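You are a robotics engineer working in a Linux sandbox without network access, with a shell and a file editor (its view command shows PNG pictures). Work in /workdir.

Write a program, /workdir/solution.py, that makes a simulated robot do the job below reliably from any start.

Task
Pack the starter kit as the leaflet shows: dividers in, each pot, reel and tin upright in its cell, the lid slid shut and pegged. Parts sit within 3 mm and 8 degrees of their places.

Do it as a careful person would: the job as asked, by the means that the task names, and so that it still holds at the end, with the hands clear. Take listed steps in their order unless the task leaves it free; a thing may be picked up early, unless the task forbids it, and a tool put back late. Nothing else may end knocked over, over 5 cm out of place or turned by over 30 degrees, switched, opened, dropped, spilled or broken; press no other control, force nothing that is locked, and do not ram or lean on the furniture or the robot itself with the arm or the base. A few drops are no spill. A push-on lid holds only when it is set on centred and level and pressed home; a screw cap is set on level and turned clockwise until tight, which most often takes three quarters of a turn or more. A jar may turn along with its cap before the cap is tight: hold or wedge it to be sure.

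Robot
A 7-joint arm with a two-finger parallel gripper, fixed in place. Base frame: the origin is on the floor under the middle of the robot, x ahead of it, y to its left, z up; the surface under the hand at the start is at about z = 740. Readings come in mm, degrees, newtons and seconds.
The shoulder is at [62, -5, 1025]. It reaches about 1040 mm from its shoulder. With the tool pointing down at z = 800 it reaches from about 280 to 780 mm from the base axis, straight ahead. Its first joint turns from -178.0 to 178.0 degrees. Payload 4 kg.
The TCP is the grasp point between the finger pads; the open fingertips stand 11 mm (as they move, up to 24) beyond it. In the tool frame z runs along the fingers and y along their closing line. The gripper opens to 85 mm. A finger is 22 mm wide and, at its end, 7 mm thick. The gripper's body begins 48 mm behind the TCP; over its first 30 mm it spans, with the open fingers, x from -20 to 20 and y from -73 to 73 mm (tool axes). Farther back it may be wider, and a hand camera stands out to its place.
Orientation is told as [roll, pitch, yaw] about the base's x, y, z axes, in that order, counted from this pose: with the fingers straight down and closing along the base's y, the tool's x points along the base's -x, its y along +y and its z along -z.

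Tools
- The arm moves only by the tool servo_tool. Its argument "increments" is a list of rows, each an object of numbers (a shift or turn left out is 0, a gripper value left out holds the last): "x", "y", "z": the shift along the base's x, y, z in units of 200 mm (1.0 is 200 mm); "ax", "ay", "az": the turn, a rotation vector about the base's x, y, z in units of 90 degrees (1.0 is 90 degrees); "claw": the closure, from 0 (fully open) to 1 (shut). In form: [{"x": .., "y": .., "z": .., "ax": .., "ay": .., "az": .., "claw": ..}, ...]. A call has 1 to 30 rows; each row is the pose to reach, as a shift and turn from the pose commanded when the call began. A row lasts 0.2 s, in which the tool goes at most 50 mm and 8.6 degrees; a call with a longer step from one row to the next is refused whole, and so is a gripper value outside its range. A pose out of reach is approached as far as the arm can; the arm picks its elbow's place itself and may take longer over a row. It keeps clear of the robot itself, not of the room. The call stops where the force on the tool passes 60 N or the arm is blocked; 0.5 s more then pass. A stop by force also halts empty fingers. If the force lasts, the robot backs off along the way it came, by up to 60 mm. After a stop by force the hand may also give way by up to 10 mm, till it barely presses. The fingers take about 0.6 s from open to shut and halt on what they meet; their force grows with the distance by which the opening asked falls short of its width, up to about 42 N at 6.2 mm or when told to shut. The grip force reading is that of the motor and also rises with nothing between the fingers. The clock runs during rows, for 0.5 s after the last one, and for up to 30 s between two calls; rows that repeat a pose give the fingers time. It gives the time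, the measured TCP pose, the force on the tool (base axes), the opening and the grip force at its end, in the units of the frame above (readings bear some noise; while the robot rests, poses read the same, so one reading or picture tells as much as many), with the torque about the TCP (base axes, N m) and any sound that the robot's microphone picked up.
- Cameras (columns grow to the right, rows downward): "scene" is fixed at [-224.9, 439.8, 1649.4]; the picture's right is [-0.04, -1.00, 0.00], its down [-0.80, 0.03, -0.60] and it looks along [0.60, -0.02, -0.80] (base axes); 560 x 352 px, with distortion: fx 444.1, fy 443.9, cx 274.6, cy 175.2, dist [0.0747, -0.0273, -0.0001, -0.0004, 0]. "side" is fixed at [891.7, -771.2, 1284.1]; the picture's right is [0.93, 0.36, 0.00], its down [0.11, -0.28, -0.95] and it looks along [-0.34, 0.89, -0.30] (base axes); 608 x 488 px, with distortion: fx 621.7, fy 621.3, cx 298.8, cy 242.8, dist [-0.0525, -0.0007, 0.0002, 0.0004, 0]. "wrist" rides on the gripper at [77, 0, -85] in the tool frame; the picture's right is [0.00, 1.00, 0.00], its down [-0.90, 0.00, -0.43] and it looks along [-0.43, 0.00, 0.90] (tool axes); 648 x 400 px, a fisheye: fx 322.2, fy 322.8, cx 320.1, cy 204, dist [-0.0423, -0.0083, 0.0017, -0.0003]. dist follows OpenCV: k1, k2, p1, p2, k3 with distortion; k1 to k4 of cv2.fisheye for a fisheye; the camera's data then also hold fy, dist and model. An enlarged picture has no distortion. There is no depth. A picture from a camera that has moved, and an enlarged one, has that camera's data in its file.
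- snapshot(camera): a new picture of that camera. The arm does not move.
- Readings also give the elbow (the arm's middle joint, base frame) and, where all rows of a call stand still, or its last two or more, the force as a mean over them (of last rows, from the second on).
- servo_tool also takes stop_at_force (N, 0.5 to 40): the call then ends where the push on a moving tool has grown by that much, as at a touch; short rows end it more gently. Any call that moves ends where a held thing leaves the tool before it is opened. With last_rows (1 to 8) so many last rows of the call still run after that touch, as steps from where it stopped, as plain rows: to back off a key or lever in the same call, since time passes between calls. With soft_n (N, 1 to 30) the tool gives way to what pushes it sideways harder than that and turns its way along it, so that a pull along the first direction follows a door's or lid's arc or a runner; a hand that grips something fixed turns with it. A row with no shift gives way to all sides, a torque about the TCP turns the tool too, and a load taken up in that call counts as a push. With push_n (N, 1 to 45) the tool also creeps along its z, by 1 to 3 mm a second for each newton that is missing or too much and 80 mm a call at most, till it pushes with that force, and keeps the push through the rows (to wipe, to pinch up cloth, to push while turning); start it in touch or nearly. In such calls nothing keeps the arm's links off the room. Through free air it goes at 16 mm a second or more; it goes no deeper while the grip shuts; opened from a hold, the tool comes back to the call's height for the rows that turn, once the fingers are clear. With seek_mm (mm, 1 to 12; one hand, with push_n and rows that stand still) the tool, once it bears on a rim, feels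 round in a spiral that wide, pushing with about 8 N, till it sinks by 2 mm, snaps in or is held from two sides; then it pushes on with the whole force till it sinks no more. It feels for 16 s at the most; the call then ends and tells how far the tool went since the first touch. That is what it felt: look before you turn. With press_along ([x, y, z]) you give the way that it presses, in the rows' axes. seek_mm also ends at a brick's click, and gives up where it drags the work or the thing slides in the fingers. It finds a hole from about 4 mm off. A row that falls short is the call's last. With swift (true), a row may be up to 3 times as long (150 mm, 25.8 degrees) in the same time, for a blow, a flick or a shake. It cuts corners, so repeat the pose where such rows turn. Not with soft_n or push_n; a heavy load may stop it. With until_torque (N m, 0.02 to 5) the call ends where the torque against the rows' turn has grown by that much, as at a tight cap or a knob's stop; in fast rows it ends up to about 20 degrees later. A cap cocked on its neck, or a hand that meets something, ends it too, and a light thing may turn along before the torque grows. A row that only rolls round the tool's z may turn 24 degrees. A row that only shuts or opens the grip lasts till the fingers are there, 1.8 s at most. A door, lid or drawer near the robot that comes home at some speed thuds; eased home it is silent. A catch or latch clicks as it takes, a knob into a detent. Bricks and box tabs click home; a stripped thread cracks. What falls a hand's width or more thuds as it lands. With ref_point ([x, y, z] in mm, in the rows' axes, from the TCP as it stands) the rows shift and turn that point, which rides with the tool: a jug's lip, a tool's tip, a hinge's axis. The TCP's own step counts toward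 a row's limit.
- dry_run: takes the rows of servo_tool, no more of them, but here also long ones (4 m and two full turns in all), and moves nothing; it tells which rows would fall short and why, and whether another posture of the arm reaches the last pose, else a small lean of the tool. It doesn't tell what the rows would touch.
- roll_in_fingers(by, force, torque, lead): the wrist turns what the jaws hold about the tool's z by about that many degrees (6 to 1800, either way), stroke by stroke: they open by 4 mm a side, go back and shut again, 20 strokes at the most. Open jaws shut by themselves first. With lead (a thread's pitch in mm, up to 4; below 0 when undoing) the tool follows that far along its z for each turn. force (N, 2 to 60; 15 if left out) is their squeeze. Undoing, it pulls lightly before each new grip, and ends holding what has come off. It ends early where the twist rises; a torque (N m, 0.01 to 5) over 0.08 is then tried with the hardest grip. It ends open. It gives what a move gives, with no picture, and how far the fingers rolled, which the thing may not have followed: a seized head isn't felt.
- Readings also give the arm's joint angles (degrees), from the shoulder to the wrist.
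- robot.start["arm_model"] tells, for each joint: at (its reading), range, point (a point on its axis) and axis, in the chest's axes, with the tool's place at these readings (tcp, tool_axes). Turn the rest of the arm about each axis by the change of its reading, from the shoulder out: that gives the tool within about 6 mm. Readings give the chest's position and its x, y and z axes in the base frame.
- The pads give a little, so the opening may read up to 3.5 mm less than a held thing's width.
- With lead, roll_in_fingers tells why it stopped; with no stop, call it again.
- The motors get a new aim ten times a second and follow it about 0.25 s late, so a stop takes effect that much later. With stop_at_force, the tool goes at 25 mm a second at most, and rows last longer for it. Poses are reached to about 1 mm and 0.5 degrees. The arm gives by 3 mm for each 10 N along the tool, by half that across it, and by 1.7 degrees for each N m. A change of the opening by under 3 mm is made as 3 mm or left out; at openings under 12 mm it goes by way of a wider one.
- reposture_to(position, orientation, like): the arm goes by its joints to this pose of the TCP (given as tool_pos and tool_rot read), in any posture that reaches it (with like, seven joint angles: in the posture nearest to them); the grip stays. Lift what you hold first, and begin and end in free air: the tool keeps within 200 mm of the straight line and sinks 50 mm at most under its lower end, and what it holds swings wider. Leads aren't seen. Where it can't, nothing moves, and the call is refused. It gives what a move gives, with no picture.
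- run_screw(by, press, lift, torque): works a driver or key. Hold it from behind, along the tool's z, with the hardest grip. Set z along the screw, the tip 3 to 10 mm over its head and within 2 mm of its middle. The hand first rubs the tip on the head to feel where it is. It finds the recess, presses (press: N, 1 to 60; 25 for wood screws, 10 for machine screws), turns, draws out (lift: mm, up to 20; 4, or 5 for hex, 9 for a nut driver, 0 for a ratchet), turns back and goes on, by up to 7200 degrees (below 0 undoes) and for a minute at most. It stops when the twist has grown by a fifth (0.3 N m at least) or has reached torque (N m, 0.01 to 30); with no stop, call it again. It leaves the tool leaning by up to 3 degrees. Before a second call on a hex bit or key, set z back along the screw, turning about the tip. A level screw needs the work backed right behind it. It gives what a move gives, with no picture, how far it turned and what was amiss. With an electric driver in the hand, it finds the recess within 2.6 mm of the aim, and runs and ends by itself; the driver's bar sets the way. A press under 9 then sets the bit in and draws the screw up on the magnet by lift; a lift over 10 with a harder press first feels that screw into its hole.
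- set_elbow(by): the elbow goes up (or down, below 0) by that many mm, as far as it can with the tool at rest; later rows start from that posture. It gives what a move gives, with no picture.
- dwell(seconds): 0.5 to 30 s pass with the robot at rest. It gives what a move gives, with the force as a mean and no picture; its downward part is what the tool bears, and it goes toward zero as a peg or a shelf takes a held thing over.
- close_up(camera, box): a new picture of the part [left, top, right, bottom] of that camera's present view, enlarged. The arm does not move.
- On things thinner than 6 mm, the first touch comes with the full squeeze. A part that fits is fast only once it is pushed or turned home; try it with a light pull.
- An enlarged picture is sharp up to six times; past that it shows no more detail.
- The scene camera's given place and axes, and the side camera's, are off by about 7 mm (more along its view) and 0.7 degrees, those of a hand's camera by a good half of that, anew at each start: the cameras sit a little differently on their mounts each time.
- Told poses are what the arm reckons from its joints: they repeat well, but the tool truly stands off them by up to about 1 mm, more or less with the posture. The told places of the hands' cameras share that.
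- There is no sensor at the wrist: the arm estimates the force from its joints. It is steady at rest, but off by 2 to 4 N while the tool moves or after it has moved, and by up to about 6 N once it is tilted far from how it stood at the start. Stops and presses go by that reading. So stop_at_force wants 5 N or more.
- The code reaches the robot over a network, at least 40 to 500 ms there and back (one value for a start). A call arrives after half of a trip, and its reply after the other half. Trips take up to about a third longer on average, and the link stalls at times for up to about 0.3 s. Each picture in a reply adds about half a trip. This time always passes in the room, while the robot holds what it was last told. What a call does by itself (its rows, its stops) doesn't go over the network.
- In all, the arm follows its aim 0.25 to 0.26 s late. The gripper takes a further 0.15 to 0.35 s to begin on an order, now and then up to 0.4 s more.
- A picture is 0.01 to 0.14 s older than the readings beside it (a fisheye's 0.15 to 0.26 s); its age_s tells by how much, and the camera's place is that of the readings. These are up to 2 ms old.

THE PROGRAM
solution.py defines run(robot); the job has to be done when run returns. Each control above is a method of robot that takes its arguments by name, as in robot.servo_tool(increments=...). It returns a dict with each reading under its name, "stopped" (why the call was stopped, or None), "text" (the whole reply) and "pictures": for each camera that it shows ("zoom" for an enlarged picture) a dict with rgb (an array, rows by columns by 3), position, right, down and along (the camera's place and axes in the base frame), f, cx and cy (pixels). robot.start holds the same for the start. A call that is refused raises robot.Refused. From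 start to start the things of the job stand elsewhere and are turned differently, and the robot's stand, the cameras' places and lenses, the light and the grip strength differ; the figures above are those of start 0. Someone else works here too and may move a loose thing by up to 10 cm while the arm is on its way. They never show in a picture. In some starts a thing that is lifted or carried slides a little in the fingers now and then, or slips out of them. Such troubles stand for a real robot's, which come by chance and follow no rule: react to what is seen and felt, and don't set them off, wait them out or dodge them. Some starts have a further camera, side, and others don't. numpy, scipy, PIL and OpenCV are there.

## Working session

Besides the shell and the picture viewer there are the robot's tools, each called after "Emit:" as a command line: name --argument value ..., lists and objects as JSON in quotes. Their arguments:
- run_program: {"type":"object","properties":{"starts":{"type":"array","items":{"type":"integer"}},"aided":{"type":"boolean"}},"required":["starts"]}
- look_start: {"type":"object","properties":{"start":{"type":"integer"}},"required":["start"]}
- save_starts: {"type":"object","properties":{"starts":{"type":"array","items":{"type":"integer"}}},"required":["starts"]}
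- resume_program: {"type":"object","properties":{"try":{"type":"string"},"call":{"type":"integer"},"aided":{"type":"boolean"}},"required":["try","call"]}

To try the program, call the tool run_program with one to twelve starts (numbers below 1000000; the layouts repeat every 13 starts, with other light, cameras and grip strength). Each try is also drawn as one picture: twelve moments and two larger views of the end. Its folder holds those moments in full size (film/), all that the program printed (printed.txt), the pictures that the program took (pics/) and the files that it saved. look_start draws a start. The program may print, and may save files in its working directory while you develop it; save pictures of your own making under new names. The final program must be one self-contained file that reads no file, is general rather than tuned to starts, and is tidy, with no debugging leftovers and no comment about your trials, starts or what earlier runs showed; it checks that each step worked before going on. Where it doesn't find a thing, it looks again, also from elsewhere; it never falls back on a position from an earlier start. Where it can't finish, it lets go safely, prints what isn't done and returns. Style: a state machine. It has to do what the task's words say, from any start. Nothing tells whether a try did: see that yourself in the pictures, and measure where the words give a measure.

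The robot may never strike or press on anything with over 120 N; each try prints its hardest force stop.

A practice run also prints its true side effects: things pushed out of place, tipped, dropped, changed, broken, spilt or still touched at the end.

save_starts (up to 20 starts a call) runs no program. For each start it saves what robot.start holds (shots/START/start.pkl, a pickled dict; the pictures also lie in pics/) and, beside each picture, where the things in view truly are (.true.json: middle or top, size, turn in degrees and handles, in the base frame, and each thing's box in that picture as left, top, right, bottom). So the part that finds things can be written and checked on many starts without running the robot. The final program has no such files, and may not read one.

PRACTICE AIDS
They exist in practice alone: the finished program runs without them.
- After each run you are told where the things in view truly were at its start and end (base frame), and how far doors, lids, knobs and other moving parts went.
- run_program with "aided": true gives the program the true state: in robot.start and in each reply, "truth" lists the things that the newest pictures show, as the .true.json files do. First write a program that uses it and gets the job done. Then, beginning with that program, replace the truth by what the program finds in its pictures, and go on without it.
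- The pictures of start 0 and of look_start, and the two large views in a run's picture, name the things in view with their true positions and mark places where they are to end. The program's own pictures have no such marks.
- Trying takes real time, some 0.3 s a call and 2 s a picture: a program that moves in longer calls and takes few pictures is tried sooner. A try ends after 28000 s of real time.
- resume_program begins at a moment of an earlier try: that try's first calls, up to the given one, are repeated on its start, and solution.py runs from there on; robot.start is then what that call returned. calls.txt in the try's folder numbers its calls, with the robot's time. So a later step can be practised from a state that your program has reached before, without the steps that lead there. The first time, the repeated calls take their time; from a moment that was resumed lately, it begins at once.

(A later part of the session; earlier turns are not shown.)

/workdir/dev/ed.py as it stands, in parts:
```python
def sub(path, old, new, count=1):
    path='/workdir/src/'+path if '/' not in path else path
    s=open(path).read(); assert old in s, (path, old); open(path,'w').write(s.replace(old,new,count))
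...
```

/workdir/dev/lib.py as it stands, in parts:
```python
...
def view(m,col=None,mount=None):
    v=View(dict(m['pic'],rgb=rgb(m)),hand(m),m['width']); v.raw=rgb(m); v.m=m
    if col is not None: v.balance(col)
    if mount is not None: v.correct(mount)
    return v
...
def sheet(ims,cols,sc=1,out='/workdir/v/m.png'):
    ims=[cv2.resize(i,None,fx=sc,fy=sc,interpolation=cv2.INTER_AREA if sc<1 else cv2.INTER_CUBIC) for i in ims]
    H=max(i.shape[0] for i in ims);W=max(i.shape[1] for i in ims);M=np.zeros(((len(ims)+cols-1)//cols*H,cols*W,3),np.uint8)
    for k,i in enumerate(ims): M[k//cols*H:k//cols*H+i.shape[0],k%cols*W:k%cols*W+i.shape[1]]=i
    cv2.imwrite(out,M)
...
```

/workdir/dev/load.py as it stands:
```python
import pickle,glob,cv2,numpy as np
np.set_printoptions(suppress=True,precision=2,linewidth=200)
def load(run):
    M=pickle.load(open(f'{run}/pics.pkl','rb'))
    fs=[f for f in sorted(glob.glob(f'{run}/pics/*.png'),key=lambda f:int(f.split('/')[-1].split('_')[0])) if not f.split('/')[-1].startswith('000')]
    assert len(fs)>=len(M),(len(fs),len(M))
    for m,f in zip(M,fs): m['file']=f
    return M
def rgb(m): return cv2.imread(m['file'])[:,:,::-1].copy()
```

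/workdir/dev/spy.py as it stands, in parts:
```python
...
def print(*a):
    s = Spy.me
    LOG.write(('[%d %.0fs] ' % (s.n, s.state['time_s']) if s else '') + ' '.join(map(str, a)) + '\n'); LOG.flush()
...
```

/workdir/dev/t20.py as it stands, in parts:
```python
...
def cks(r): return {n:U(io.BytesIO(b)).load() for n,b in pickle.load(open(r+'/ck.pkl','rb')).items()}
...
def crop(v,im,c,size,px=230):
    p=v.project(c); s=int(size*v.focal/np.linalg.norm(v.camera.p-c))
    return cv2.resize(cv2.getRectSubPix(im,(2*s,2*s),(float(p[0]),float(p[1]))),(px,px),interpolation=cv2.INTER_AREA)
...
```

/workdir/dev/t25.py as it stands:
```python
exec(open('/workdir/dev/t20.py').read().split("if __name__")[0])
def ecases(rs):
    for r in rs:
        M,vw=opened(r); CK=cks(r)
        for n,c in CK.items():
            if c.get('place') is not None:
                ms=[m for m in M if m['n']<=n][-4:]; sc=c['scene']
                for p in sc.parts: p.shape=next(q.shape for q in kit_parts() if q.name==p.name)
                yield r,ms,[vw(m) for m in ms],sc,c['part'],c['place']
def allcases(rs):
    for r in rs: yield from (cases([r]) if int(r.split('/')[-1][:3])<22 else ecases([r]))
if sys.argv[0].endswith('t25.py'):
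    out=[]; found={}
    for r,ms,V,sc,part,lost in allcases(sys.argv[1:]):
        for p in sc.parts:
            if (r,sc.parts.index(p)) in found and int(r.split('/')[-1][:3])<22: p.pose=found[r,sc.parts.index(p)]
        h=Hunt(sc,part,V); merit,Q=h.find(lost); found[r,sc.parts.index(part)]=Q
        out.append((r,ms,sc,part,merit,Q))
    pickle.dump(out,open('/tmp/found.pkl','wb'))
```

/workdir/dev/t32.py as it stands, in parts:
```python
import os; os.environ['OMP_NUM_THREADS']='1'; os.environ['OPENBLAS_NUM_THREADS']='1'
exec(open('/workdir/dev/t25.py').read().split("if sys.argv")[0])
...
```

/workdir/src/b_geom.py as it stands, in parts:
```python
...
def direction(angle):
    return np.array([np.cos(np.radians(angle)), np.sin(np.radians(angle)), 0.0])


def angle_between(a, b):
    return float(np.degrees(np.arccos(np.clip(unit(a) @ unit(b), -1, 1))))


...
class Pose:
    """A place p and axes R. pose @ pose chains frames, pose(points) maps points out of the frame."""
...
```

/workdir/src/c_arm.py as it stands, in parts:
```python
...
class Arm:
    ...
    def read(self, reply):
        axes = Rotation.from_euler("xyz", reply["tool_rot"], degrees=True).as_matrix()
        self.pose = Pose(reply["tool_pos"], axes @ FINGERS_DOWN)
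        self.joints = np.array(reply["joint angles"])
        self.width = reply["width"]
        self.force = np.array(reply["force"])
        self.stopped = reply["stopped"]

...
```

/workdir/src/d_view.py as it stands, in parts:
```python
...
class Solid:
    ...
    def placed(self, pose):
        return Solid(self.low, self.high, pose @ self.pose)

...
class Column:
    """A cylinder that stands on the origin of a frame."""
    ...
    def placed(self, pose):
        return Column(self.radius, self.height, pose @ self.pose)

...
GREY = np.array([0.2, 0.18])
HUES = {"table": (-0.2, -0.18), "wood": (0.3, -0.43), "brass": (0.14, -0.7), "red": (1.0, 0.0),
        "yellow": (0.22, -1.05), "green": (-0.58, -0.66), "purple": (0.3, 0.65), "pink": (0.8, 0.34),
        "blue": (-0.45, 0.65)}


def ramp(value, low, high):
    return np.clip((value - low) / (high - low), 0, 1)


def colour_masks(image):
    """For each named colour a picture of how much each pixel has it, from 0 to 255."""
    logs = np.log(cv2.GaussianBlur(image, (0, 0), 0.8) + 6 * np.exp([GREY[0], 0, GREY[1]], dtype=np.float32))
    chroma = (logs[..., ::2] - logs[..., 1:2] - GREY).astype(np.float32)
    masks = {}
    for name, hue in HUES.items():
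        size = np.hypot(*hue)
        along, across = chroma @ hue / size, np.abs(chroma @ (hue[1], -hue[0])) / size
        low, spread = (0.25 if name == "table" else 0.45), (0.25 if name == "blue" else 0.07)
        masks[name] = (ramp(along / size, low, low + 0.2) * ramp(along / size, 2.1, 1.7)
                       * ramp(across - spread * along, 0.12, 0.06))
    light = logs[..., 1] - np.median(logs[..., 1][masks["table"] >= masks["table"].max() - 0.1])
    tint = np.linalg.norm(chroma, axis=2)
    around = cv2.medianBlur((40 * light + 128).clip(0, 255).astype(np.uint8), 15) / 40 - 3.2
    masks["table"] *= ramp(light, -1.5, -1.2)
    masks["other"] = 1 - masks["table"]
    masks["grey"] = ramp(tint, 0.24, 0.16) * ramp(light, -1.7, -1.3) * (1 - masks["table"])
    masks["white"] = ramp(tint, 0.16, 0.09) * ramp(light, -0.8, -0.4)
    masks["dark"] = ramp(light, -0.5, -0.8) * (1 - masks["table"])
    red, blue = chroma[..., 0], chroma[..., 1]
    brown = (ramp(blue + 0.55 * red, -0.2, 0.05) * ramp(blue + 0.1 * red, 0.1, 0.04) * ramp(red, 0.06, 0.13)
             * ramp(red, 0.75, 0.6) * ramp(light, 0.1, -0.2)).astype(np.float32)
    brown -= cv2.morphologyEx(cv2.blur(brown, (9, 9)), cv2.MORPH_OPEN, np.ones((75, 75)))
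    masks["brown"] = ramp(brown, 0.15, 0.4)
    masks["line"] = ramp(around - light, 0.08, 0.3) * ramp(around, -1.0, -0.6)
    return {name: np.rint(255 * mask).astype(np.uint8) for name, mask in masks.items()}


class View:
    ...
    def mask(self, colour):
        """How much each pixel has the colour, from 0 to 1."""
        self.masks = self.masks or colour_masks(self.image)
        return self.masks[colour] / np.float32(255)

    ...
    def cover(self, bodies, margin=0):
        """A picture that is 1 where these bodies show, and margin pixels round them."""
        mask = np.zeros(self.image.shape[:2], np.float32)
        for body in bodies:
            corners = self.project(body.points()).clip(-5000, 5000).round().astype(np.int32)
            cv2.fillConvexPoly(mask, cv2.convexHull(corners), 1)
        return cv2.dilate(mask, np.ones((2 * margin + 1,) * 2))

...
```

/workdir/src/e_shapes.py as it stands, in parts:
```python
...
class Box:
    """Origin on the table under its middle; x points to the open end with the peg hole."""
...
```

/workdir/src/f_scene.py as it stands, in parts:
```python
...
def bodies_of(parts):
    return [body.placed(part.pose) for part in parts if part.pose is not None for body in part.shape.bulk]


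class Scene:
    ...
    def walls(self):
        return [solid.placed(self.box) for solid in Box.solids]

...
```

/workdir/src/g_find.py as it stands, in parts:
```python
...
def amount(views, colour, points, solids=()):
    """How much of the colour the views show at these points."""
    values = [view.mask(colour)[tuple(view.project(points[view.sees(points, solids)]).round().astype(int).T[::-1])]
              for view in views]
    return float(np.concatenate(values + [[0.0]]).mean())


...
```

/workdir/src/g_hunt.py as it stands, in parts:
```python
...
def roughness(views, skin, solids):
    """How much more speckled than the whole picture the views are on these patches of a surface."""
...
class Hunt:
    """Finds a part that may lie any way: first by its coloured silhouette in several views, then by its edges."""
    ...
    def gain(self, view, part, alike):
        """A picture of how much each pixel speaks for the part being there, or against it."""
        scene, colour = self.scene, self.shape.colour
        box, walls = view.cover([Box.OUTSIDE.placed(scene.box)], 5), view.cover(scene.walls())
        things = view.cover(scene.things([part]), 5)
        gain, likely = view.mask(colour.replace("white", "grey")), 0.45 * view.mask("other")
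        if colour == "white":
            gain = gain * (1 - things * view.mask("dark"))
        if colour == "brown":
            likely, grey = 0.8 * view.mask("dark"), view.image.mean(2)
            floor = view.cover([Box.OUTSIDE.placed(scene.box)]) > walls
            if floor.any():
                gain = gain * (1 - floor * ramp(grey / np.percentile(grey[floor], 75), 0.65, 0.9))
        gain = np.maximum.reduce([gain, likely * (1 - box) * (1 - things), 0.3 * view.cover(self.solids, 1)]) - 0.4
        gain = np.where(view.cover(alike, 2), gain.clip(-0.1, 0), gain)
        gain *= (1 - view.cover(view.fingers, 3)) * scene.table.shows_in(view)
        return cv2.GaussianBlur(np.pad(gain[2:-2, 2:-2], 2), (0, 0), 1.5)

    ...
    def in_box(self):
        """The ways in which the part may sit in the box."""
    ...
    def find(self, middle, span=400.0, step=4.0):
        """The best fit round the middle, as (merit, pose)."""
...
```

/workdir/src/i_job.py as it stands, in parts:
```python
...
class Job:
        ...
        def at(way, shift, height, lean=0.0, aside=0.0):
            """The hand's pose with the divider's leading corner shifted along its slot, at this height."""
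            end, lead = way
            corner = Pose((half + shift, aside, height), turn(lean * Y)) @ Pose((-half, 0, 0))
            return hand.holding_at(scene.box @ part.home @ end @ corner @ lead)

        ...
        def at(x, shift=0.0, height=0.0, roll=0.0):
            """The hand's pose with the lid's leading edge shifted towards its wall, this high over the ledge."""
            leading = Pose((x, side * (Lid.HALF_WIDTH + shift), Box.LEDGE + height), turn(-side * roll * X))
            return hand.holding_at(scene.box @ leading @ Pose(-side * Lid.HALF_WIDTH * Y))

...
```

```bash
cd /workdir && cat > dev/t33.py <<'EOF'
exec(open('/workdir/dev/t25.py').read().split("if sys.argv")[0])
# list all examine cases with pots
out=[]
for r in sorted(_g.glob('runs/0[23]*')):
    if int(r[5:8])<22: continue
    try: CK=cks(r)
    except Exception as e: continue
    k=0
    import pickle
    try: M=pickle.load(open(r+'/pics.pkl','rb'))
    except Exception: continue
    for n,c in CK.items():
        if c.get('place') is not None:
            part=c['part']; ms=[m for m in M if m['n']<=n][-4:]
            if 'pot' in part.name or 'tin' in part.name or 'reel' in part.name:
                ts=[t for t in ms[-1]['truth'] if part.name.split()[0] in t['name']]
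                if ts:
                    t=ts[0]; d=np.linalg.norm((np.array(t['centre'])-c['place'])[:2])
                    print(r[5:],k,part.name,'tilt',t['tilt'],'z',t['centre'][2],'box' if c['scene'].in_box(np.array(t['centre'])) else '','d %.0f'%d)
            k+=1
EOF
python dev/t33.py; tail -30 dev/lib.py | cut -c1-200; grep -n "WIDE\|def picture" -A1 src/h_hand.py | head -40
```

```text
024_start77 0 purple pot tilt 0 z 760.0  d 38
024_start77 1 purple pot tilt 90 z 759.0  d 58
024_start77 2 purple pot tilt 0 z 760.0  d 0
024_start77 3 purple pot tilt 180 z 760.0  d 0
024_start77 4 purple pot tilt 180 z 760.0  d 307
024_start77 5 purple pot tilt 180 z 760.0  d 71
024_start77 6 purple pot tilt 180 z 760.0  d 317
024_start77 7 purple pot tilt 180 z 760.0  d 71
024_start77 8 purple pot tilt 180 z 760.0  d 365
024_start77 9 purple pot tilt 180 z 760.0  d 71
024_start77 10 purple pot tilt 180 z 760.0  d 317
024_start77 11 purple pot tilt 180 z 760.0  d 71
024_start77 12 purple pot tilt 180 z 760.0  d 310
024_start77 13 purple pot tilt 180 z 760.0  d 71
024_start90 0 purple pot tilt 0 z 760.0  d 15
024_start90 1 purple pot tilt 180 z 760.0  d 1
024_start90 2 purple pot tilt 180 z 760.0  d 303
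024_start90 3 purple pot tilt 180 z 760.0  d 108
024_start90 4 purple pot tilt 180 z 760.0  d 404
024_start90 5 purple pot tilt 180 z 760.0  d 108
024_start90 6 purple pot tilt 180 z 760.0  d 403
024_start90 7 purple pot tilt 180 z 760.0  d 108
024_start90 8 purple pot tilt 180 z 760.0  d 404
024_start90 9 purple pot tilt 180 z 760.0  d 108
024_start90 10 purple pot tilt 180 z 760.0  d 404
024_start90 11 purple pot tilt 180 z 760.0  d 108
024_start90 12 purple pot tilt 180 z 760.0  d 403
024_start90 13 purple pot tilt 180 z 760.0  d 108
024_start90 14 purple pot tilt 180 z 760.0  d 403
024_start90 15 purple pot tilt 180 z 760.0  d 108
028_start77 0 red pot tilt 0 z 768.0 box d 0
028_start77 1 red pot tilt 0 z 768.0 box d 1
034_start307 0 purple pot tilt 0 z 796.0 box d 6
034_start307 1 purple pot tilt 0 z 760.0  d 1
034_start308 0 clasp tin tilt 0 z 759.0  d 23
034_start309 0 yellow pot tilt 0 z 760.0  d 50
034_start309 1 red pot tilt 0 z 760.0  d 50
034_start309 2 pink pot tilt 0 z 760.0  d 33
034_start310 0 clasp tin tilt 90 z 759.0  d 45
034_start310 1 clasp tin tilt 0 z 759.0  d 2
034_start310 2 clasp tin tilt 0 z 759.0  d 519
034_start310 3 clasp tin tilt 0 z 759.0  d 19
034_start310 4 clasp tin tilt 0 z 759.0  d 536
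034_start310 5 clasp tin tilt 0 z 759.0  d 346
034_start310 6 clasp tin tilt 0 z 759.0  d 520
034_start310 7 clasp tin tilt 0 z 759.0  d 346
034_start310 8 clasp tin tilt 0 z 759.0  d 521
034_start310 9 clasp tin tilt 0 z 759.0  d 552
034_start310 10 clasp tin tilt 0 z 759.0  d 546
034_start310 11 clasp tin tilt 0 z 759.0  d 530
034_start310 12 clasp tin tilt 0 z 759.0  d 347
034_start310 13 clasp tin tilt 0 z 759.0  d 520
034_start310 14 clasp tin tilt 0 z 759.0  d 347
034_start310 15 clasp tin tilt 0 z 759.0  d 533
034_start310 16 clasp tin tilt 0 z 759.0  d 530
034_start310 17 clasp tin tilt 0 z 759.0  d 347
034_start311 0 red pot tilt 0 z 760.0  d 29
034_start311 1 clasp tin tilt 0 z 759.0  d 3
034_start311 2 clasp tin tilt 0 z 759.0  d 437
034_start311 3 clasp tin tilt 0 z 759.0  d 216
034_start311 4 clasp tin tilt 0 z 759.0  d 240
034_start311 5 clasp tin tilt 0 z 759.0  d 423
034_start311 6 clasp tin tilt 0 z 759.0  d 449
034_start311 7 clasp tin tilt 0 z 759.0  d 234
034_start311 8 clasp tin tilt 0 z 759.0  d 235
034_start311 9 clasp tin tilt 0 z 759.0  d 420
034_start311 10 clasp tin tilt 0 z 759.0  d 454
034_start311 11 clasp tin tilt 0 z 759.0  d 216
034_start312 0 yellow pot tilt 0 z 760.0  d 36
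034_start313 0 red pot tilt 0 z 760.0  d 15
034_start313 1 clasp tin tilt 90 z 767.0 box d 21
034_start313 2 clasp tin tilt 90 z 767.0 box d 293
034_start313 3 clasp tin tilt 90 z 767.0 box d 158
034_start313 4 clasp tin tilt 90 z 767.0 box d 314
034_start313 5 clasp tin tilt 90 z 767.0 box d 292
034_start313 6 clasp tin tilt 90 z 767.0 box d 158
034_start313 7 clasp tin tilt 90 z 767.0 box d 306
034_start313 8 clasp tin tilt 90 z 767.0 box d 157
034_start313 9 clasp tin tilt 90 z 767.0 box d 276
034_start313 10 clasp tin tilt 90 z 767.0 box d 157
034_start313 11 clasp tin tilt 90 z 767.0 box d 1
034_start313 12 clasp tin tilt 90 z 767.0 box d 293
034_start313 13 clasp tin tilt 90 z 767.0 box d 1
034_start313 14 clasp tin tilt 90 z 767.0 box d 1
034_start313 15 clasp tin tilt 90 z 767.0 box d 296
034_start313 16 clasp tin tilt 90 z 767.0 box d 312
034_start313 17 clasp tin tilt 90 z 767.0 box d 296
034_start313 18 clasp tin tilt 90 z 767.0 box d 316
034_start313 19 clasp tin tilt 90 z 767.0 box d 161
034_start314 0 green pot tilt 0 z 760.0  d 1
035_start313 0 clasp tin tilt 90 z 767.0 box d 21
035_start313 1 clasp tin tilt 90 z 767.0 box d 4
035_start313 2 clasp tin tilt 90 z 767.0 box d 2
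035_start313 3 clasp tin tilt 90 z 767.0 box d 2
035_start313 4 clasp tin tilt 90 z 767.0 box d 0
035_start313 5 clasp tin tilt 90 z 767.0 box d 2
035_start313 6 clasp tin tilt 90 z 767.0 box d 1
035_start313 7 clasp tin tilt 90 z 767.0 box d 2
035_start313 8 clasp tin tilt 90 z 767.0 box d 1
036_start313 0 clasp tin tilt 0 z 759.0  d 1
036_start313 1 clasp tin tilt 0 z 759.0  d 22
037_start315 0 purple pot tilt 90 z 767.0 box d 1
037_start315 1 purple pot tilt 90 z 767.0 box d 3
037_start315 2 purple pot tilt 90 z 767.0 box d 3
037_start315 3 purple pot tilt 90 z 767.0 box d 3
037_start315 4 purple pot tilt 90 z 767.0 box d 4
037_start315 5 purple pot tilt 90 z 767.0 box d 2
037_start315 6 purple pot tilt 90 z 767.0 box d 3
037_start315 7 purple pot tilt 90 z 767.0 box d 3
037_start315 8 purple pot tilt 90 z 767.0 box d 5
037_start315 9 purple pot tilt 90 z 767.0 box d 3
037_start315 10 purple pot tilt 90 z 767.0 box d 4
037_start315 11 purple pot tilt 90 z 767.0 box d 3
037_start316 0 pink pot tilt 90 z 767.0 box d 2
037_start316 1 pink pot tilt 90 z 767.0 box d 8
037_start316 2 pink pot tilt 0 z 760.0  d 1
037_start317 0 clasp tin tilt 180 z 759.0  d 0
037_start317 1 white reel tilt 90 z 767.0 box d 1
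037_start317 2 white reel tilt 0 z 760.0  d 0
037_start318 2 green pot tilt 180 z 768.0 box d 2
037_start318 3 green pot tilt 180 z 760.0  d 4
037_start318 4 green pot tilt 180 z 760.0  d 184
037_start318 5 red pot tilt 90 z 767.0 box d 1
037_start318 6 red pot tilt 90 z 767.0 box d 3
037_start318 7 red pot tilt 90 z 767.0 box d 7
037_start318 8 red pot tilt 0 z 760.0  d 1
        for row,o,k,aa,bb in zip(g.rows,off/g.scale,w,a,b): s.d.setdefault(key(row),[]).append((o,k,aa,bb))
    def show(s):
        for k,v in sorted(s.d.items(),key=str):
            v=np.array(v); g=v[v[:,1]>.5]
            if len(g)<10: print(k,len(v),'few'); continue
            x=least_squares(lambda x:np.r_[g[:,2:]@x-g[:,0],x[1]*.2],[0,0],loss='cauchy',f_scale=.2)
            print(k,len(v),'found %.2f'%(len(g)/len(v)),'med %.2f'%np.median(g[:,0]),'out,dz',x.x,'res %.2f'%np.median(np.abs(x.fun)))
def linekey(row): return ('x %.1f z %.1f'%(row[0],row[2]) if abs(row[6])>.99 else 'y %.1f z %.1f'%(row[1],row[2]) if abs(row[7])>.99 else 'ring z %.1f'%row[2])+' c%.1f'%row[9]
def survey(r,k=0,cal=True):
    M=load(r); S=[m for m in M if m['tag']=='survey']; col=np.median(np.vstack([view(m).table_colour() for m in S[:4]]),0)
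    mount=np.zeros(6)
    if cal:
        import re
        for l in open(r+'/log.txt'):
            g=re.search(r'calib \[([^\]]*)\]',l)
            if g: mount=np.array(g.group(1).split(),float)
    T={}
    for m in S[4*k:4*k+4]:
        for t in m['truth']: T[(t['name'],tuple(t['centre']))]=t
    return [view(m,col,mount) for m in S[4*k:4*k+4]],list(T.values())
import re
def mount_of(r):
    mt=np.zeros(6)
    for l in open(r+'/log.txt'):
        g=re.search(r'calib \[([^\]]*)\]',l)
        if g: mt=np.array(g.group(1).split(),float)
    return mt
def opened(r):
    M=load(r); col=np.median(np.vstack([view(m).table_colour() for m in M[:7 if int(r.split("/")[-1][:3])>22 else 5]]),0); mt=mount_of(r)
    return M,lambda m:view(m,col,mt)
6:WIDE = (124, 0, 524, 300)
7-NEAR = (144, 0, 504, 300)
--
20:    def picture(self, window=NEAR):
21-        reply = self.robot.close_up(camera="wrist", box=list(window))
```

```bash
cd /workdir && cat > dev/t34.py <<'EOF'
exec(open('/workdir/dev/t25.py').read().split("if sys.argv")[0])
def case(a):
    r,k=a.split(':')
    for i,c in enumerate(ecases(['runs/'+r])):
        if i==int(k): return c
def speck(v):
    grey=np.log(v.image.mean(2)+20)
    d=cv2.blur(np.abs(cv2.GaussianBlur(grey,(0,0),0.8)-cv2.GaussianBlur(grey,(0,0),2)),(3,3))
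    return d/np.median(d)
if sys.argv[0].endswith('t34.py'):
  ims=[]
  for a in sys.argv[1:]:
    r,ms,V,sc,part,place=case(a)
    t=[t for t in ms[-1]['truth'] if part.name.split()[0] in t['name']][0]; c=np.array(t['centre'],float)
    for v in V: ims.append(crop(v,np.clip(255*(v.raw[:,:,::-1]/255.*1.2)**0.8,0,255).astype(np.uint8),c,42,160))
    for v in V:
        d=speck(v); d=cv2.medianBlur((d*20).clip(0,255).astype(np.uint8),9)
        ims.append(crop(v,d[...,None].repeat(3,2),c,42,160))
    print(a,part.name,V[0].image.shape,V[0].focal)
  sheet(ims,8)
EOF
python dev/t34.py 037_start315:0 037_start316:0 037_start318:5 037_start318:2 037_start318:3 037_start317:0 036_start313:0 024_start77:3
```

```text
037_start315:0 purple pot (648, 648, 3) 349.0
037_start316:0 pink pot (648, 648, 3) 349.0
037_start318:5 red pot (648, 648, 3) 349.0
037_start318:2 green pot (648, 648, 3) 349.0
037_start318:3 green pot (648, 648, 3) 349.0
037_start317:0 clasp tin (648, 648, 3) 349.0
036_start313:0 clasp tin (648, 648, 3) 349.0
024_start77:3 purple pot (648, 648, 3) 349.0
```

View /workdir/v/m.png

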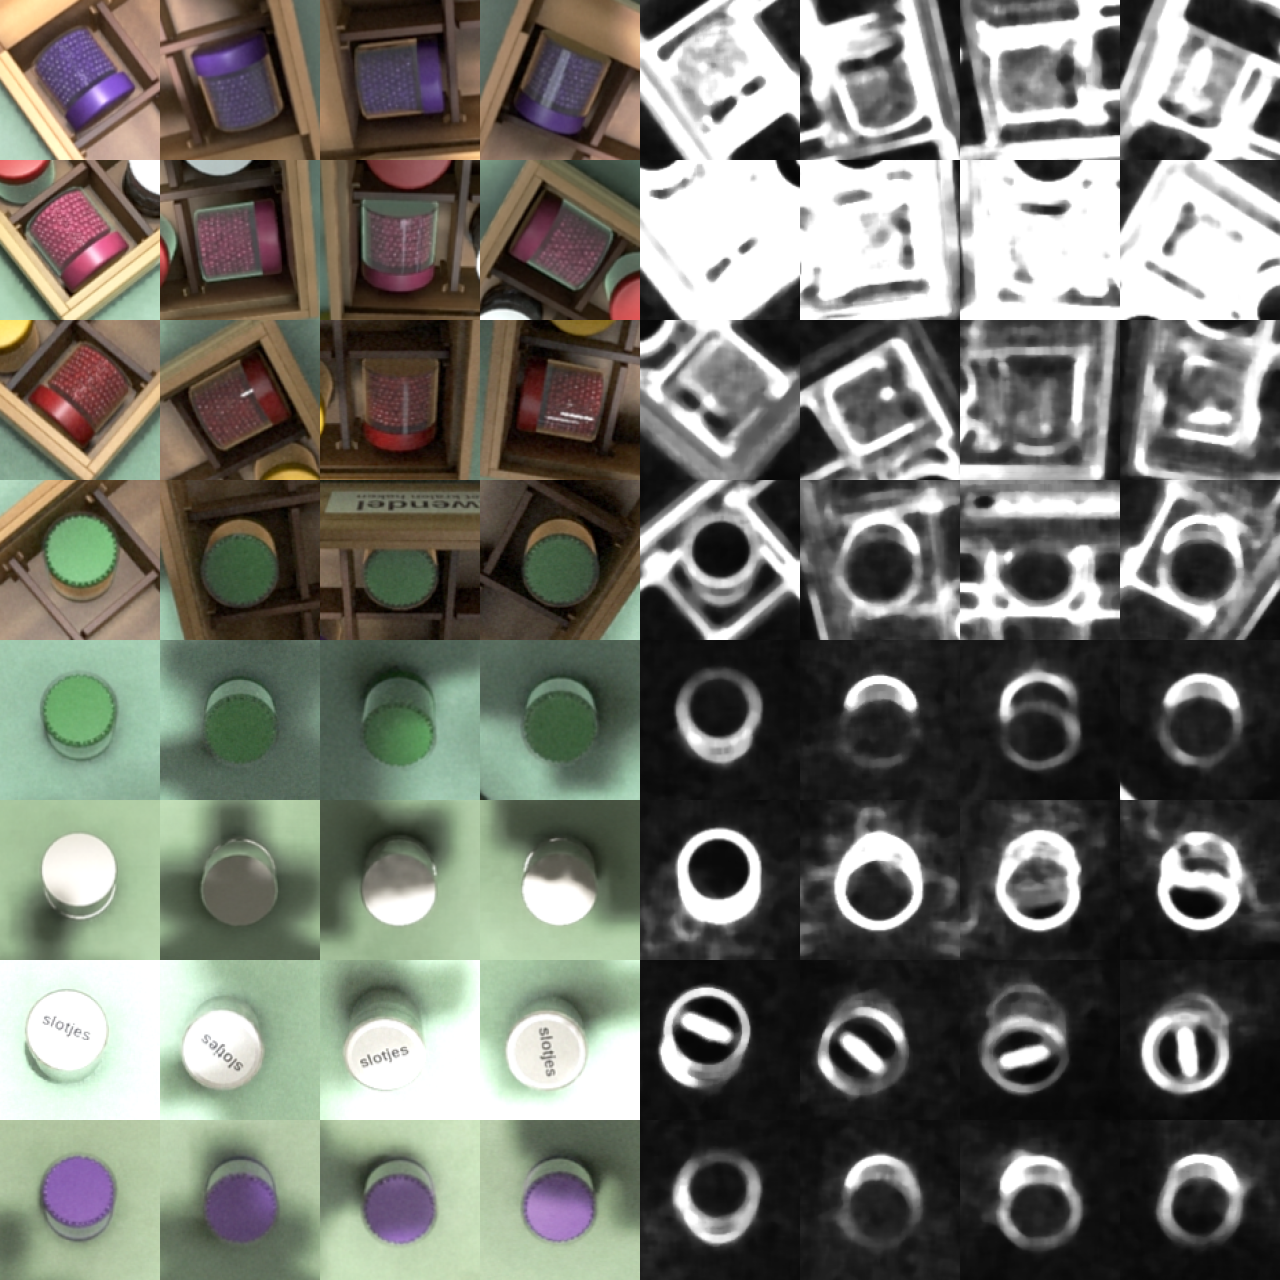

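```bash
cd /workdir && cat > dev/t35.py <<'EOF'
exec(open('/workdir/dev/t34.py').read().split("if sys.argv[0].endswith('t34")[0])
ims=[]
for a in sys.argv[1:]:
    r,ms,V,sc,part,place=case(a)
    t=[t for t in ms[-1]['truth'] if part.name.split()[0] in t['name']][0]; c=np.array(t['centre'],float)
    im=np.zeros((400,400,3),np.uint8)
    px=lambda ch:(np.array([160,200])+ch*[150,-130]).astype(int)
    for v in V:
        logs=np.log(cv2.GaussianBlur(v.image,(0,0),1.6)+6*np.exp([GREY[0],0,GREY[1]],dtype=np.float32)); ch=logs[...,::2]-logs[...,1:2]-GREY
        pot=v.cover([Column(11,16,Pose(c-8*Z))])*(1-v.cover(sc.walls()))>0
        oth=v.cover([Box.OUTSIDE.placed(sc.box)])*(1-v.cover([Column(30,50,Pose(c-25*Z))]+bodies_of(p for p in sc.pots if p is not part),3))*(1-v.cover(v.fingers,3))>0
        for m,col in((oth,(60,60,60)),(pot,(0,40,90))):
            p=px(ch[m]).clip(0,399); H=np.zeros((400,400)); np.add.at(H,(p[:,1],p[:,0]),1)
            im=np.clip(im+np.minimum(H,3)[...,None]/3*np.array(col),0,255).astype(np.uint8)
    for n,h in {**HUES,'0':(0,0)}.items(): p=px(np.array(h)); cv2.circle(im,tuple(map(int,p)),3,(0,255,0),-1); cv2.putText(im,n,(int(p[0])+4,int(p[1])),0,0.4,(0,255,0))
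    cv2.putText(im,part.name,(5,15),0,0.5,(255,255,255)); ims.append(im)
sheet(ims,3)
EOF
python dev/t35.py 037_start315:0 037_start315:5 037_start316:0 037_start318:5 037_start318:2 035_start313:0
```

```text
(no output)
```

View /workdir/v/m.png

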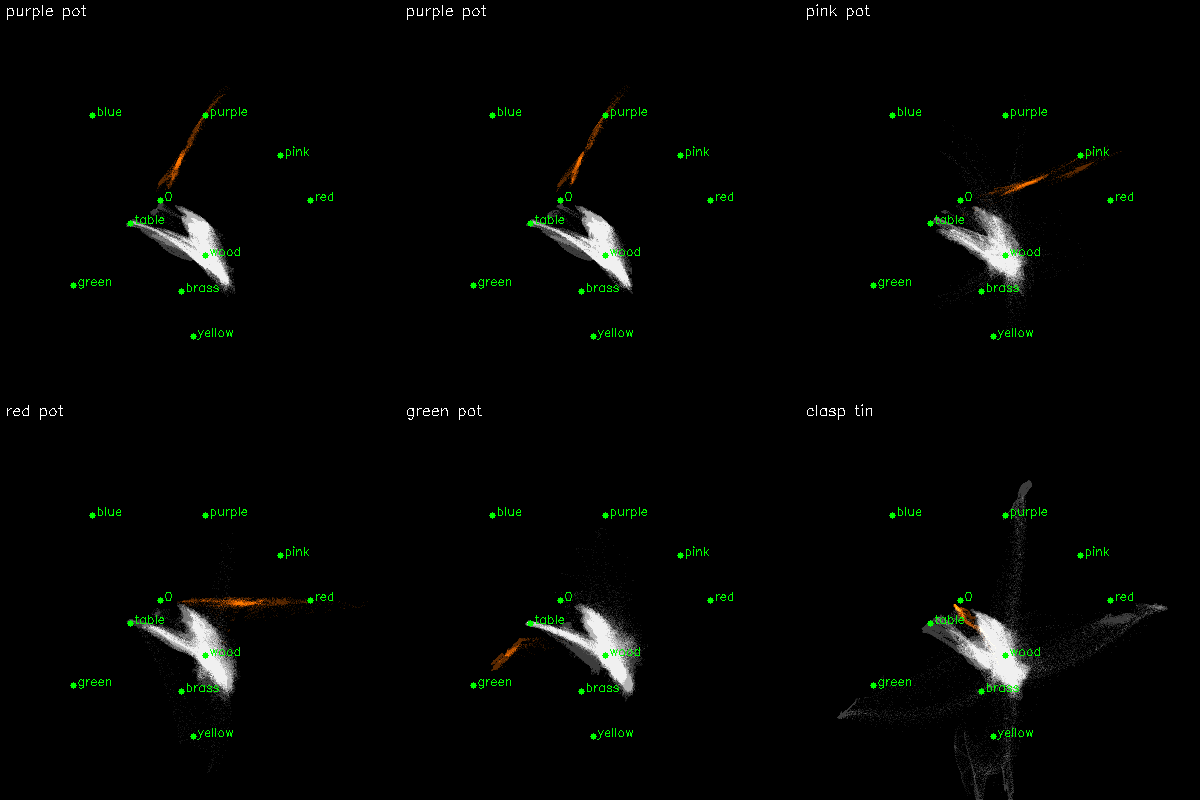

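```bash
cd /workdir && cat dev/ed.py; grep -n "def amount" -A8 src/g_find.py; grep -n "def hole_depth" -A10 src/g_find.py; grep -n "RIM_POINTS =" src/*; cat > /tmp/e.py <<'EOF'
exec(open('/workdir/dev/ed.py').read())
sub('d_view.py','''        masks[name] = (ramp(along / size, low, low + 0.2) * ramp(along / size, 2.1, 1.7)
                       * ramp(across - spread * along, 0.12, 0.06))
''','''        hued = ramp(along / size, 2.1, 1.7) * ramp(across - spread * along, 0.12, 0.06)
        masks[name] = hued * ramp(along / size, low, low + 0.2)
        if name in BEADS:
            masks["pale " + name] = hued * ramp(along / size, 0.17, 0.3)
''')
sub('d_view.py','''        "blue": (-0.45, 0.65)}
''','''        "blue": (-0.45, 0.65)}
BEADS = ("red", "yellow", "green", "purple", "pink")
''')
sub('g_hunt.py','''        gain, likely = view.mask(colour.replace("white", "grey")), 0.45 * view.mask("other")
''','''        floor = view.cover([Box.OUTSIDE.placed(scene.box)]) > walls
        gain, likely = view.mask(colour.replace("white", "grey")), 0.45 * view.mask("other")
        if colour in BEADS:
            gain = np.where(floor, view.mask("pale " + colour), gain)
''')
sub('g_hunt.py','''            floor = view.cover([Box.OUTSIDE.placed(scene.box)]) > walls
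            if floor.any():''','''            if floor.any():''')
EOF
python /tmp/e.py; python dev/t32.py 037_start315:0,1,2,3,5,7 037_start316:0,1 037_start318:2,5,6,7 028_start77:0,1 034_start307:0
```

```text
def sub(path, old, new, count=1):
    path='/workdir/src/'+path if '/' not in path else path
    s=open(path).read(); assert old in s, (path, old); open(path,'w').write(s.replace(old,new,count))
def between(path, a, b, new):
    path='/workdir/src/'+path if '/' not in path else path
    s=open(path).read(); i=s.index(a); j=s.index(b,i) if b else len(s); open(path,'w').write(s[:i]+new+s[j:])
5:def amount(views, colour, points, solids=()):
6-    """How much of the colour the views show at these points."""
7-    values = [view.mask(colour)[tuple(view.project(points[view.sees(points, solids)]).round().astype(int).T[::-1])]
8-              for view in views]
9-    return float(np.concatenate(values + [[0.0]]).mean())
10-
11-
12-def patch(x, y, weight=1.0, hole=None):
13-    """A piece of a template: a rectangle (ranges x and y) that adds its mean, without an inner one."""
132:def hole_depth(views, top):
133-    """How much darker the middle of a pot's top is than its rim: a reel has a hole there, the tin print."""
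134-    depths = [0.0]
135-    for view in views:
136-        points = top + np.array([[shift + radius * RIM_POINTS for radius in (2.2, 14)]
137-                                 for shift in np.vstack([0 * Z, 1.5 * RIM_POINTS, 3 * RIM_POINTS])])
138-        if view.sees(points.reshape(-1, 3)).all():
139-            light = view.sample(view.project(points.reshape(len(points), -1, 3)))[..., 1].reshape(points.shape[:3])
140-            depths.append(1 - light[:, 0].max(1).min() / np.median(light[:, 1]))
141-    return max(depths)
142-
src/b_geom.py:93:RIM_POINTS = np.array([direction(angle) for angle in range(0, 360, 30)])
037_start315:0 purple m 1.10 box tilt  90 true  90 [ 2. -0.  0.] 7s sh 0.79 col 0.20 seen 4.0
037_start315:1 purple m 1.07 box tilt  90 true  90 [ 2. -1.  0.] 7s sh 0.76 col 0.19 seen 3.9
037_start315:2 purple m 1.11 box tilt  90 true  90 [ 2. -0.  0.] 7s sh 0.79 col 0.20 seen 3.9
037_start315:3 purple m 1.09 box tilt  90 true  90 [ 2. -1.  0.] 8s sh 0.78 col 0.19 seen 3.9
037_start315:5 purple m 1.04 box tilt  90 true  90 [2. 0. 0.] 7s sh 0.72 col 0.20 seen 4.0
037_start315:7 purple m 1.07 box tilt  90 true  90 [ 2. -1.  0.] 10s sh 0.76 col 0.19 seen 3.9
037_start316:0 pink p m 1.23 box tilt  90 true  90 [-1. -0.  0.] 5s sh 0.86 col 0.25 seen 3.9
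037_start316:1 pink p m 1.24 box tilt  90 true  90 [-0. -1.  0.] 5s sh 0.87 col 0.25 seen 3.8
037_start318:2 green  m 1.02 box tilt   0 true 180 [-0.  0.  0.] 7s sh 0.72 col 0.18 seen 3.4
037_start318:5 red po m 1.07 box tilt  90 true  90 [0. 1. 0.] 5s sh 0.73 col 0.22 seen 4.0
037_start318:6 red po m 1.24 box tilt  90 true  90 [-1. -0.  0.] 7s sh 0.90 col 0.22 seen 3.9
037_start318:7 red po m 1.14 box tilt  90 true  90 [-1.  0.  0.] 7s sh 0.81 col 0.21 seen 4.0
028_start77:0 red po m 1.27 box tilt   0 true   0 [-1. -0.  0.] 4s sh 0.86 col 0.29 seen 3.3
028_start77:1 red po m 1.16 box tilt   0 true   0 [-1. -0.  0.] 5s sh 0.75 col 0.29 seen 3.3
034_start307:0 purple m 1.26 box tilt   0 true   0 [-0.  0.  1.] 7s sh 0.86 col 0.34 seen 4.0
```

```bash
cd /workdir && cat > dev/t36.py <<'EOF'
import os; os.environ['OMP_NUM_THREADS']='1'; os.environ['OPENBLAS_NUM_THREADS']='1'
exec(open('/workdir/dev/t34.py').read().split("if sys.argv[0].endswith('t34")[0])
import multiprocessing as mp
cv2.setNumThreads(0)
RP=np.array([direction(a) for a in range(0,360,10)])
def one(a):
    r,ms,V,sc,part,place=case(a)
    t=[t for t in ms[-1]['truth'] if part.name.split()[0] in t['name']][0]
    h=Hunt(sc,part,V); merit,Q=h.find(place); c=Q(part.shape.centre); H=part.shape.height
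    top=Q(H/2*Z)+H/2*Z
    if part.shape.is_tin:
        pts=np.vstack([top+rr*RP for rr in (2,4,6,8,10,12)])
        s='line '+' '.join('%.2f'%amount([v],'line',pts,h.solids) for v in V)+' rough '+' '.join('%.1f'%roughness([v],np.c_[pts,np.tile(Z,(len(pts),1))],h.solids) for v in V)
    else:
        col=part.shape.colour
        s=' '.join('%.2f'%amount(V,col,top+rr*RP,h.solids) for rr in (12,16,17,17.5,18,18.5,19))+' | side '+' '.join('%.2f'%amount(V,col,top+19*RP-dz*Z,h.solids+[Column(18.5,H,Pose(top-H*Z))]) for dz in (3,6))
    return '%-16s %-6s m %.2f tilt %3.0f true %3d e%.1f %s'%(a,part.name[:6],merit,angle_between(Q.R[:,2],Z),t['tilt'],np.linalg.norm(c-t['centre']),s)
A=[]
for a in sys.argv[1:]:
    r,ks=a.split(':'); A+=[r+':'+k for k in ks.split(',')]
with mp.Pool(2) as p: print('\n'.join(p.map(one,A,1)))
EOF
python dev/t36.py 024_start77:0,2,3,5 024_start90:0,1,3 028_start77:0,1 034_start307:0,1 034_start309:0,1,2 034_start311:0,1 034_start312:0 034_start313:0 034_start314:0 037_start316:2 037_start318:2,3,4,8 034_start308:0 034_start310:1,3 036_start313:0,1 037_start317:0
```

```text
024_start77:0    purple m 1.34 tilt   0 true   0 e0.4 0.95 0.94 0.98 0.97 0.81 0.47 0.31 | side 0.41 0.26
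024_start77:2    purple m 1.23 tilt   0 true   0 e0.5 0.99 0.99 0.98 0.94 0.76 0.42 0.24 | side 0.31 0.19
024_start77:3    purple m 1.03 tilt 180 true 180 e0.6 0.99 0.51 0.19 0.07 0.00 0.00 0.00 | side 0.00 0.00
024_start77:5    purple m 1.03 tilt 180 true 180 e0.5 0.90 0.44 0.17 0.07 0.02 0.01 0.00 | side 0.00 0.00
024_start90:0    purple m 1.33 tilt   0 true   0 e0.4 0.99 0.99 0.99 0.89 0.70 0.53 0.34 | side 0.47 0.36
024_start90:1    purple m 1.11 tilt 180 true 180 e0.9 0.99 0.60 0.27 0.07 0.00 0.00 0.00 | side 0.00 0.00
024_start90:3    purple m 0.94 tilt 180 true 180 e1.7 0.91 0.59 0.26 0.16 0.12 0.09 0.07 | side 0.05 0.00
028_start77:0    red po m 1.27 tilt   0 true   0 e0.6 0.87 0.83 0.81 0.82 0.76 0.50 0.25 | side 0.38 0.25
028_start77:1    red po m 1.16 tilt   0 true   0 e0.6 0.87 0.82 0.82 0.84 0.69 0.47 0.33 | side 0.37 0.24
034_start307:0   purple m 1.26 tilt   0 true   0 e0.8 0.94 0.94 0.95 0.97 0.97 0.76 0.49 | side 0.74 0.50
034_start307:1   purple m 1.24 tilt   0 true   0 e0.9 0.93 0.94 0.96 0.97 0.86 0.61 0.33 | side 0.58 0.42
034_start309:0   yellow m 1.23 tilt   0 true   0 e1.1 0.99 0.96 0.96 0.96 0.95 0.84 0.53 | side 0.85 0.80
034_start309:1   red po m 1.14 tilt   0 true   0 e0.7 0.96 0.96 0.93 0.90 0.72 0.42 0.26 | side 0.28 0.24
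034_start309:2   pink p m 1.33 tilt   0 true   0 e0.7 0.99 0.99 0.97 0.87 0.63 0.40 0.25 | side 0.34 0.33
034_start311:0   red po m 1.33 tilt   0 true   0 e0.4 0.97 0.99 0.98 0.95 0.83 0.56 0.16 | side 0.37 0.39
034_start311:1   clasp  m 0.78 tilt   0 true   0 e1.5 line 0.11 0.10 0.12 0.12 rough 4.7 4.2 4.7 4.7
034_start312:0   yellow m 1.44 tilt   0 true   0 e0.5 0.94 0.98 0.98 0.97 0.92 0.81 0.59 | side 0.86 0.79
034_start313:0   red po m 1.12 tilt   0 true   0 e1.2 0.99 0.99 0.96 0.82 0.55 0.32 0.12 | side 0.23 0.16
034_start314:0   green  m 1.36 tilt   0 true   0 e0.8 0.94 0.96 0.98 0.99 0.95 0.89 0.61 | side 0.90 0.93
037_start316:2   pink p m 1.22 tilt   0 true   0 e0.4 0.99 0.99 0.99 0.97 0.86 0.59 0.33 | side 0.48 0.31
037_start318:2   green  m 1.02 tilt   0 true 180 e0.2 0.77 0.27 0.13 0.06 0.02 0.00 0.00 | side 0.00 0.00
037_start318:3   green  m 0.93 tilt   0 true 180 e0.3 0.99 0.54 0.30 0.22 0.14 0.04 0.00 | side 0.00 0.00
037_start318:4   green  m 0.91 tilt   0 true 180 e1.1 0.93 0.59 0.49 0.45 0.41 0.37 0.31 | side 0.25 0.24
037_start318:8   red po m 1.22 tilt   0 true   0 e1.0 0.99 0.99 0.99 0.93 0.79 0.45 0.20 | side 0.29 0.26
034_start308:0   clasp  m 0.94 tilt   0 true   0 e1.2 line 0.10 0.06 0.11 0.12 rough 9.1 9.6 9.4 7.1
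034_start310:1   clasp  m 0.90 tilt   0 true   0 e1.6 line 0.16 0.17 0.12 0.11 rough 15.1 13.8 12.5 13.2
034_start310:3   clasp  m 0.86 tilt   0 true   0 e1.3 line 0.15 0.14 0.12 0.13 rough 15.9 14.3 13.1 14.6
036_start313:0   clasp  m 0.03 tilt  90 true   0 e222.8 line 0.00 0.00 0.00 0.00 rough 17.2 2.0 2.0 2.0
036_start313:1   clasp  m 0.05 tilt   0 true   0 e261.9 line 0.00 0.00 0.00 0.00 rough 14.1 2.0 2.0 2.0
037_start317:0   clasp  m 0.96 tilt   1 true 180 e1.6 line 0.00 0.00 0.00 0.01 rough 0.8 2.0 5.3 8.5
```

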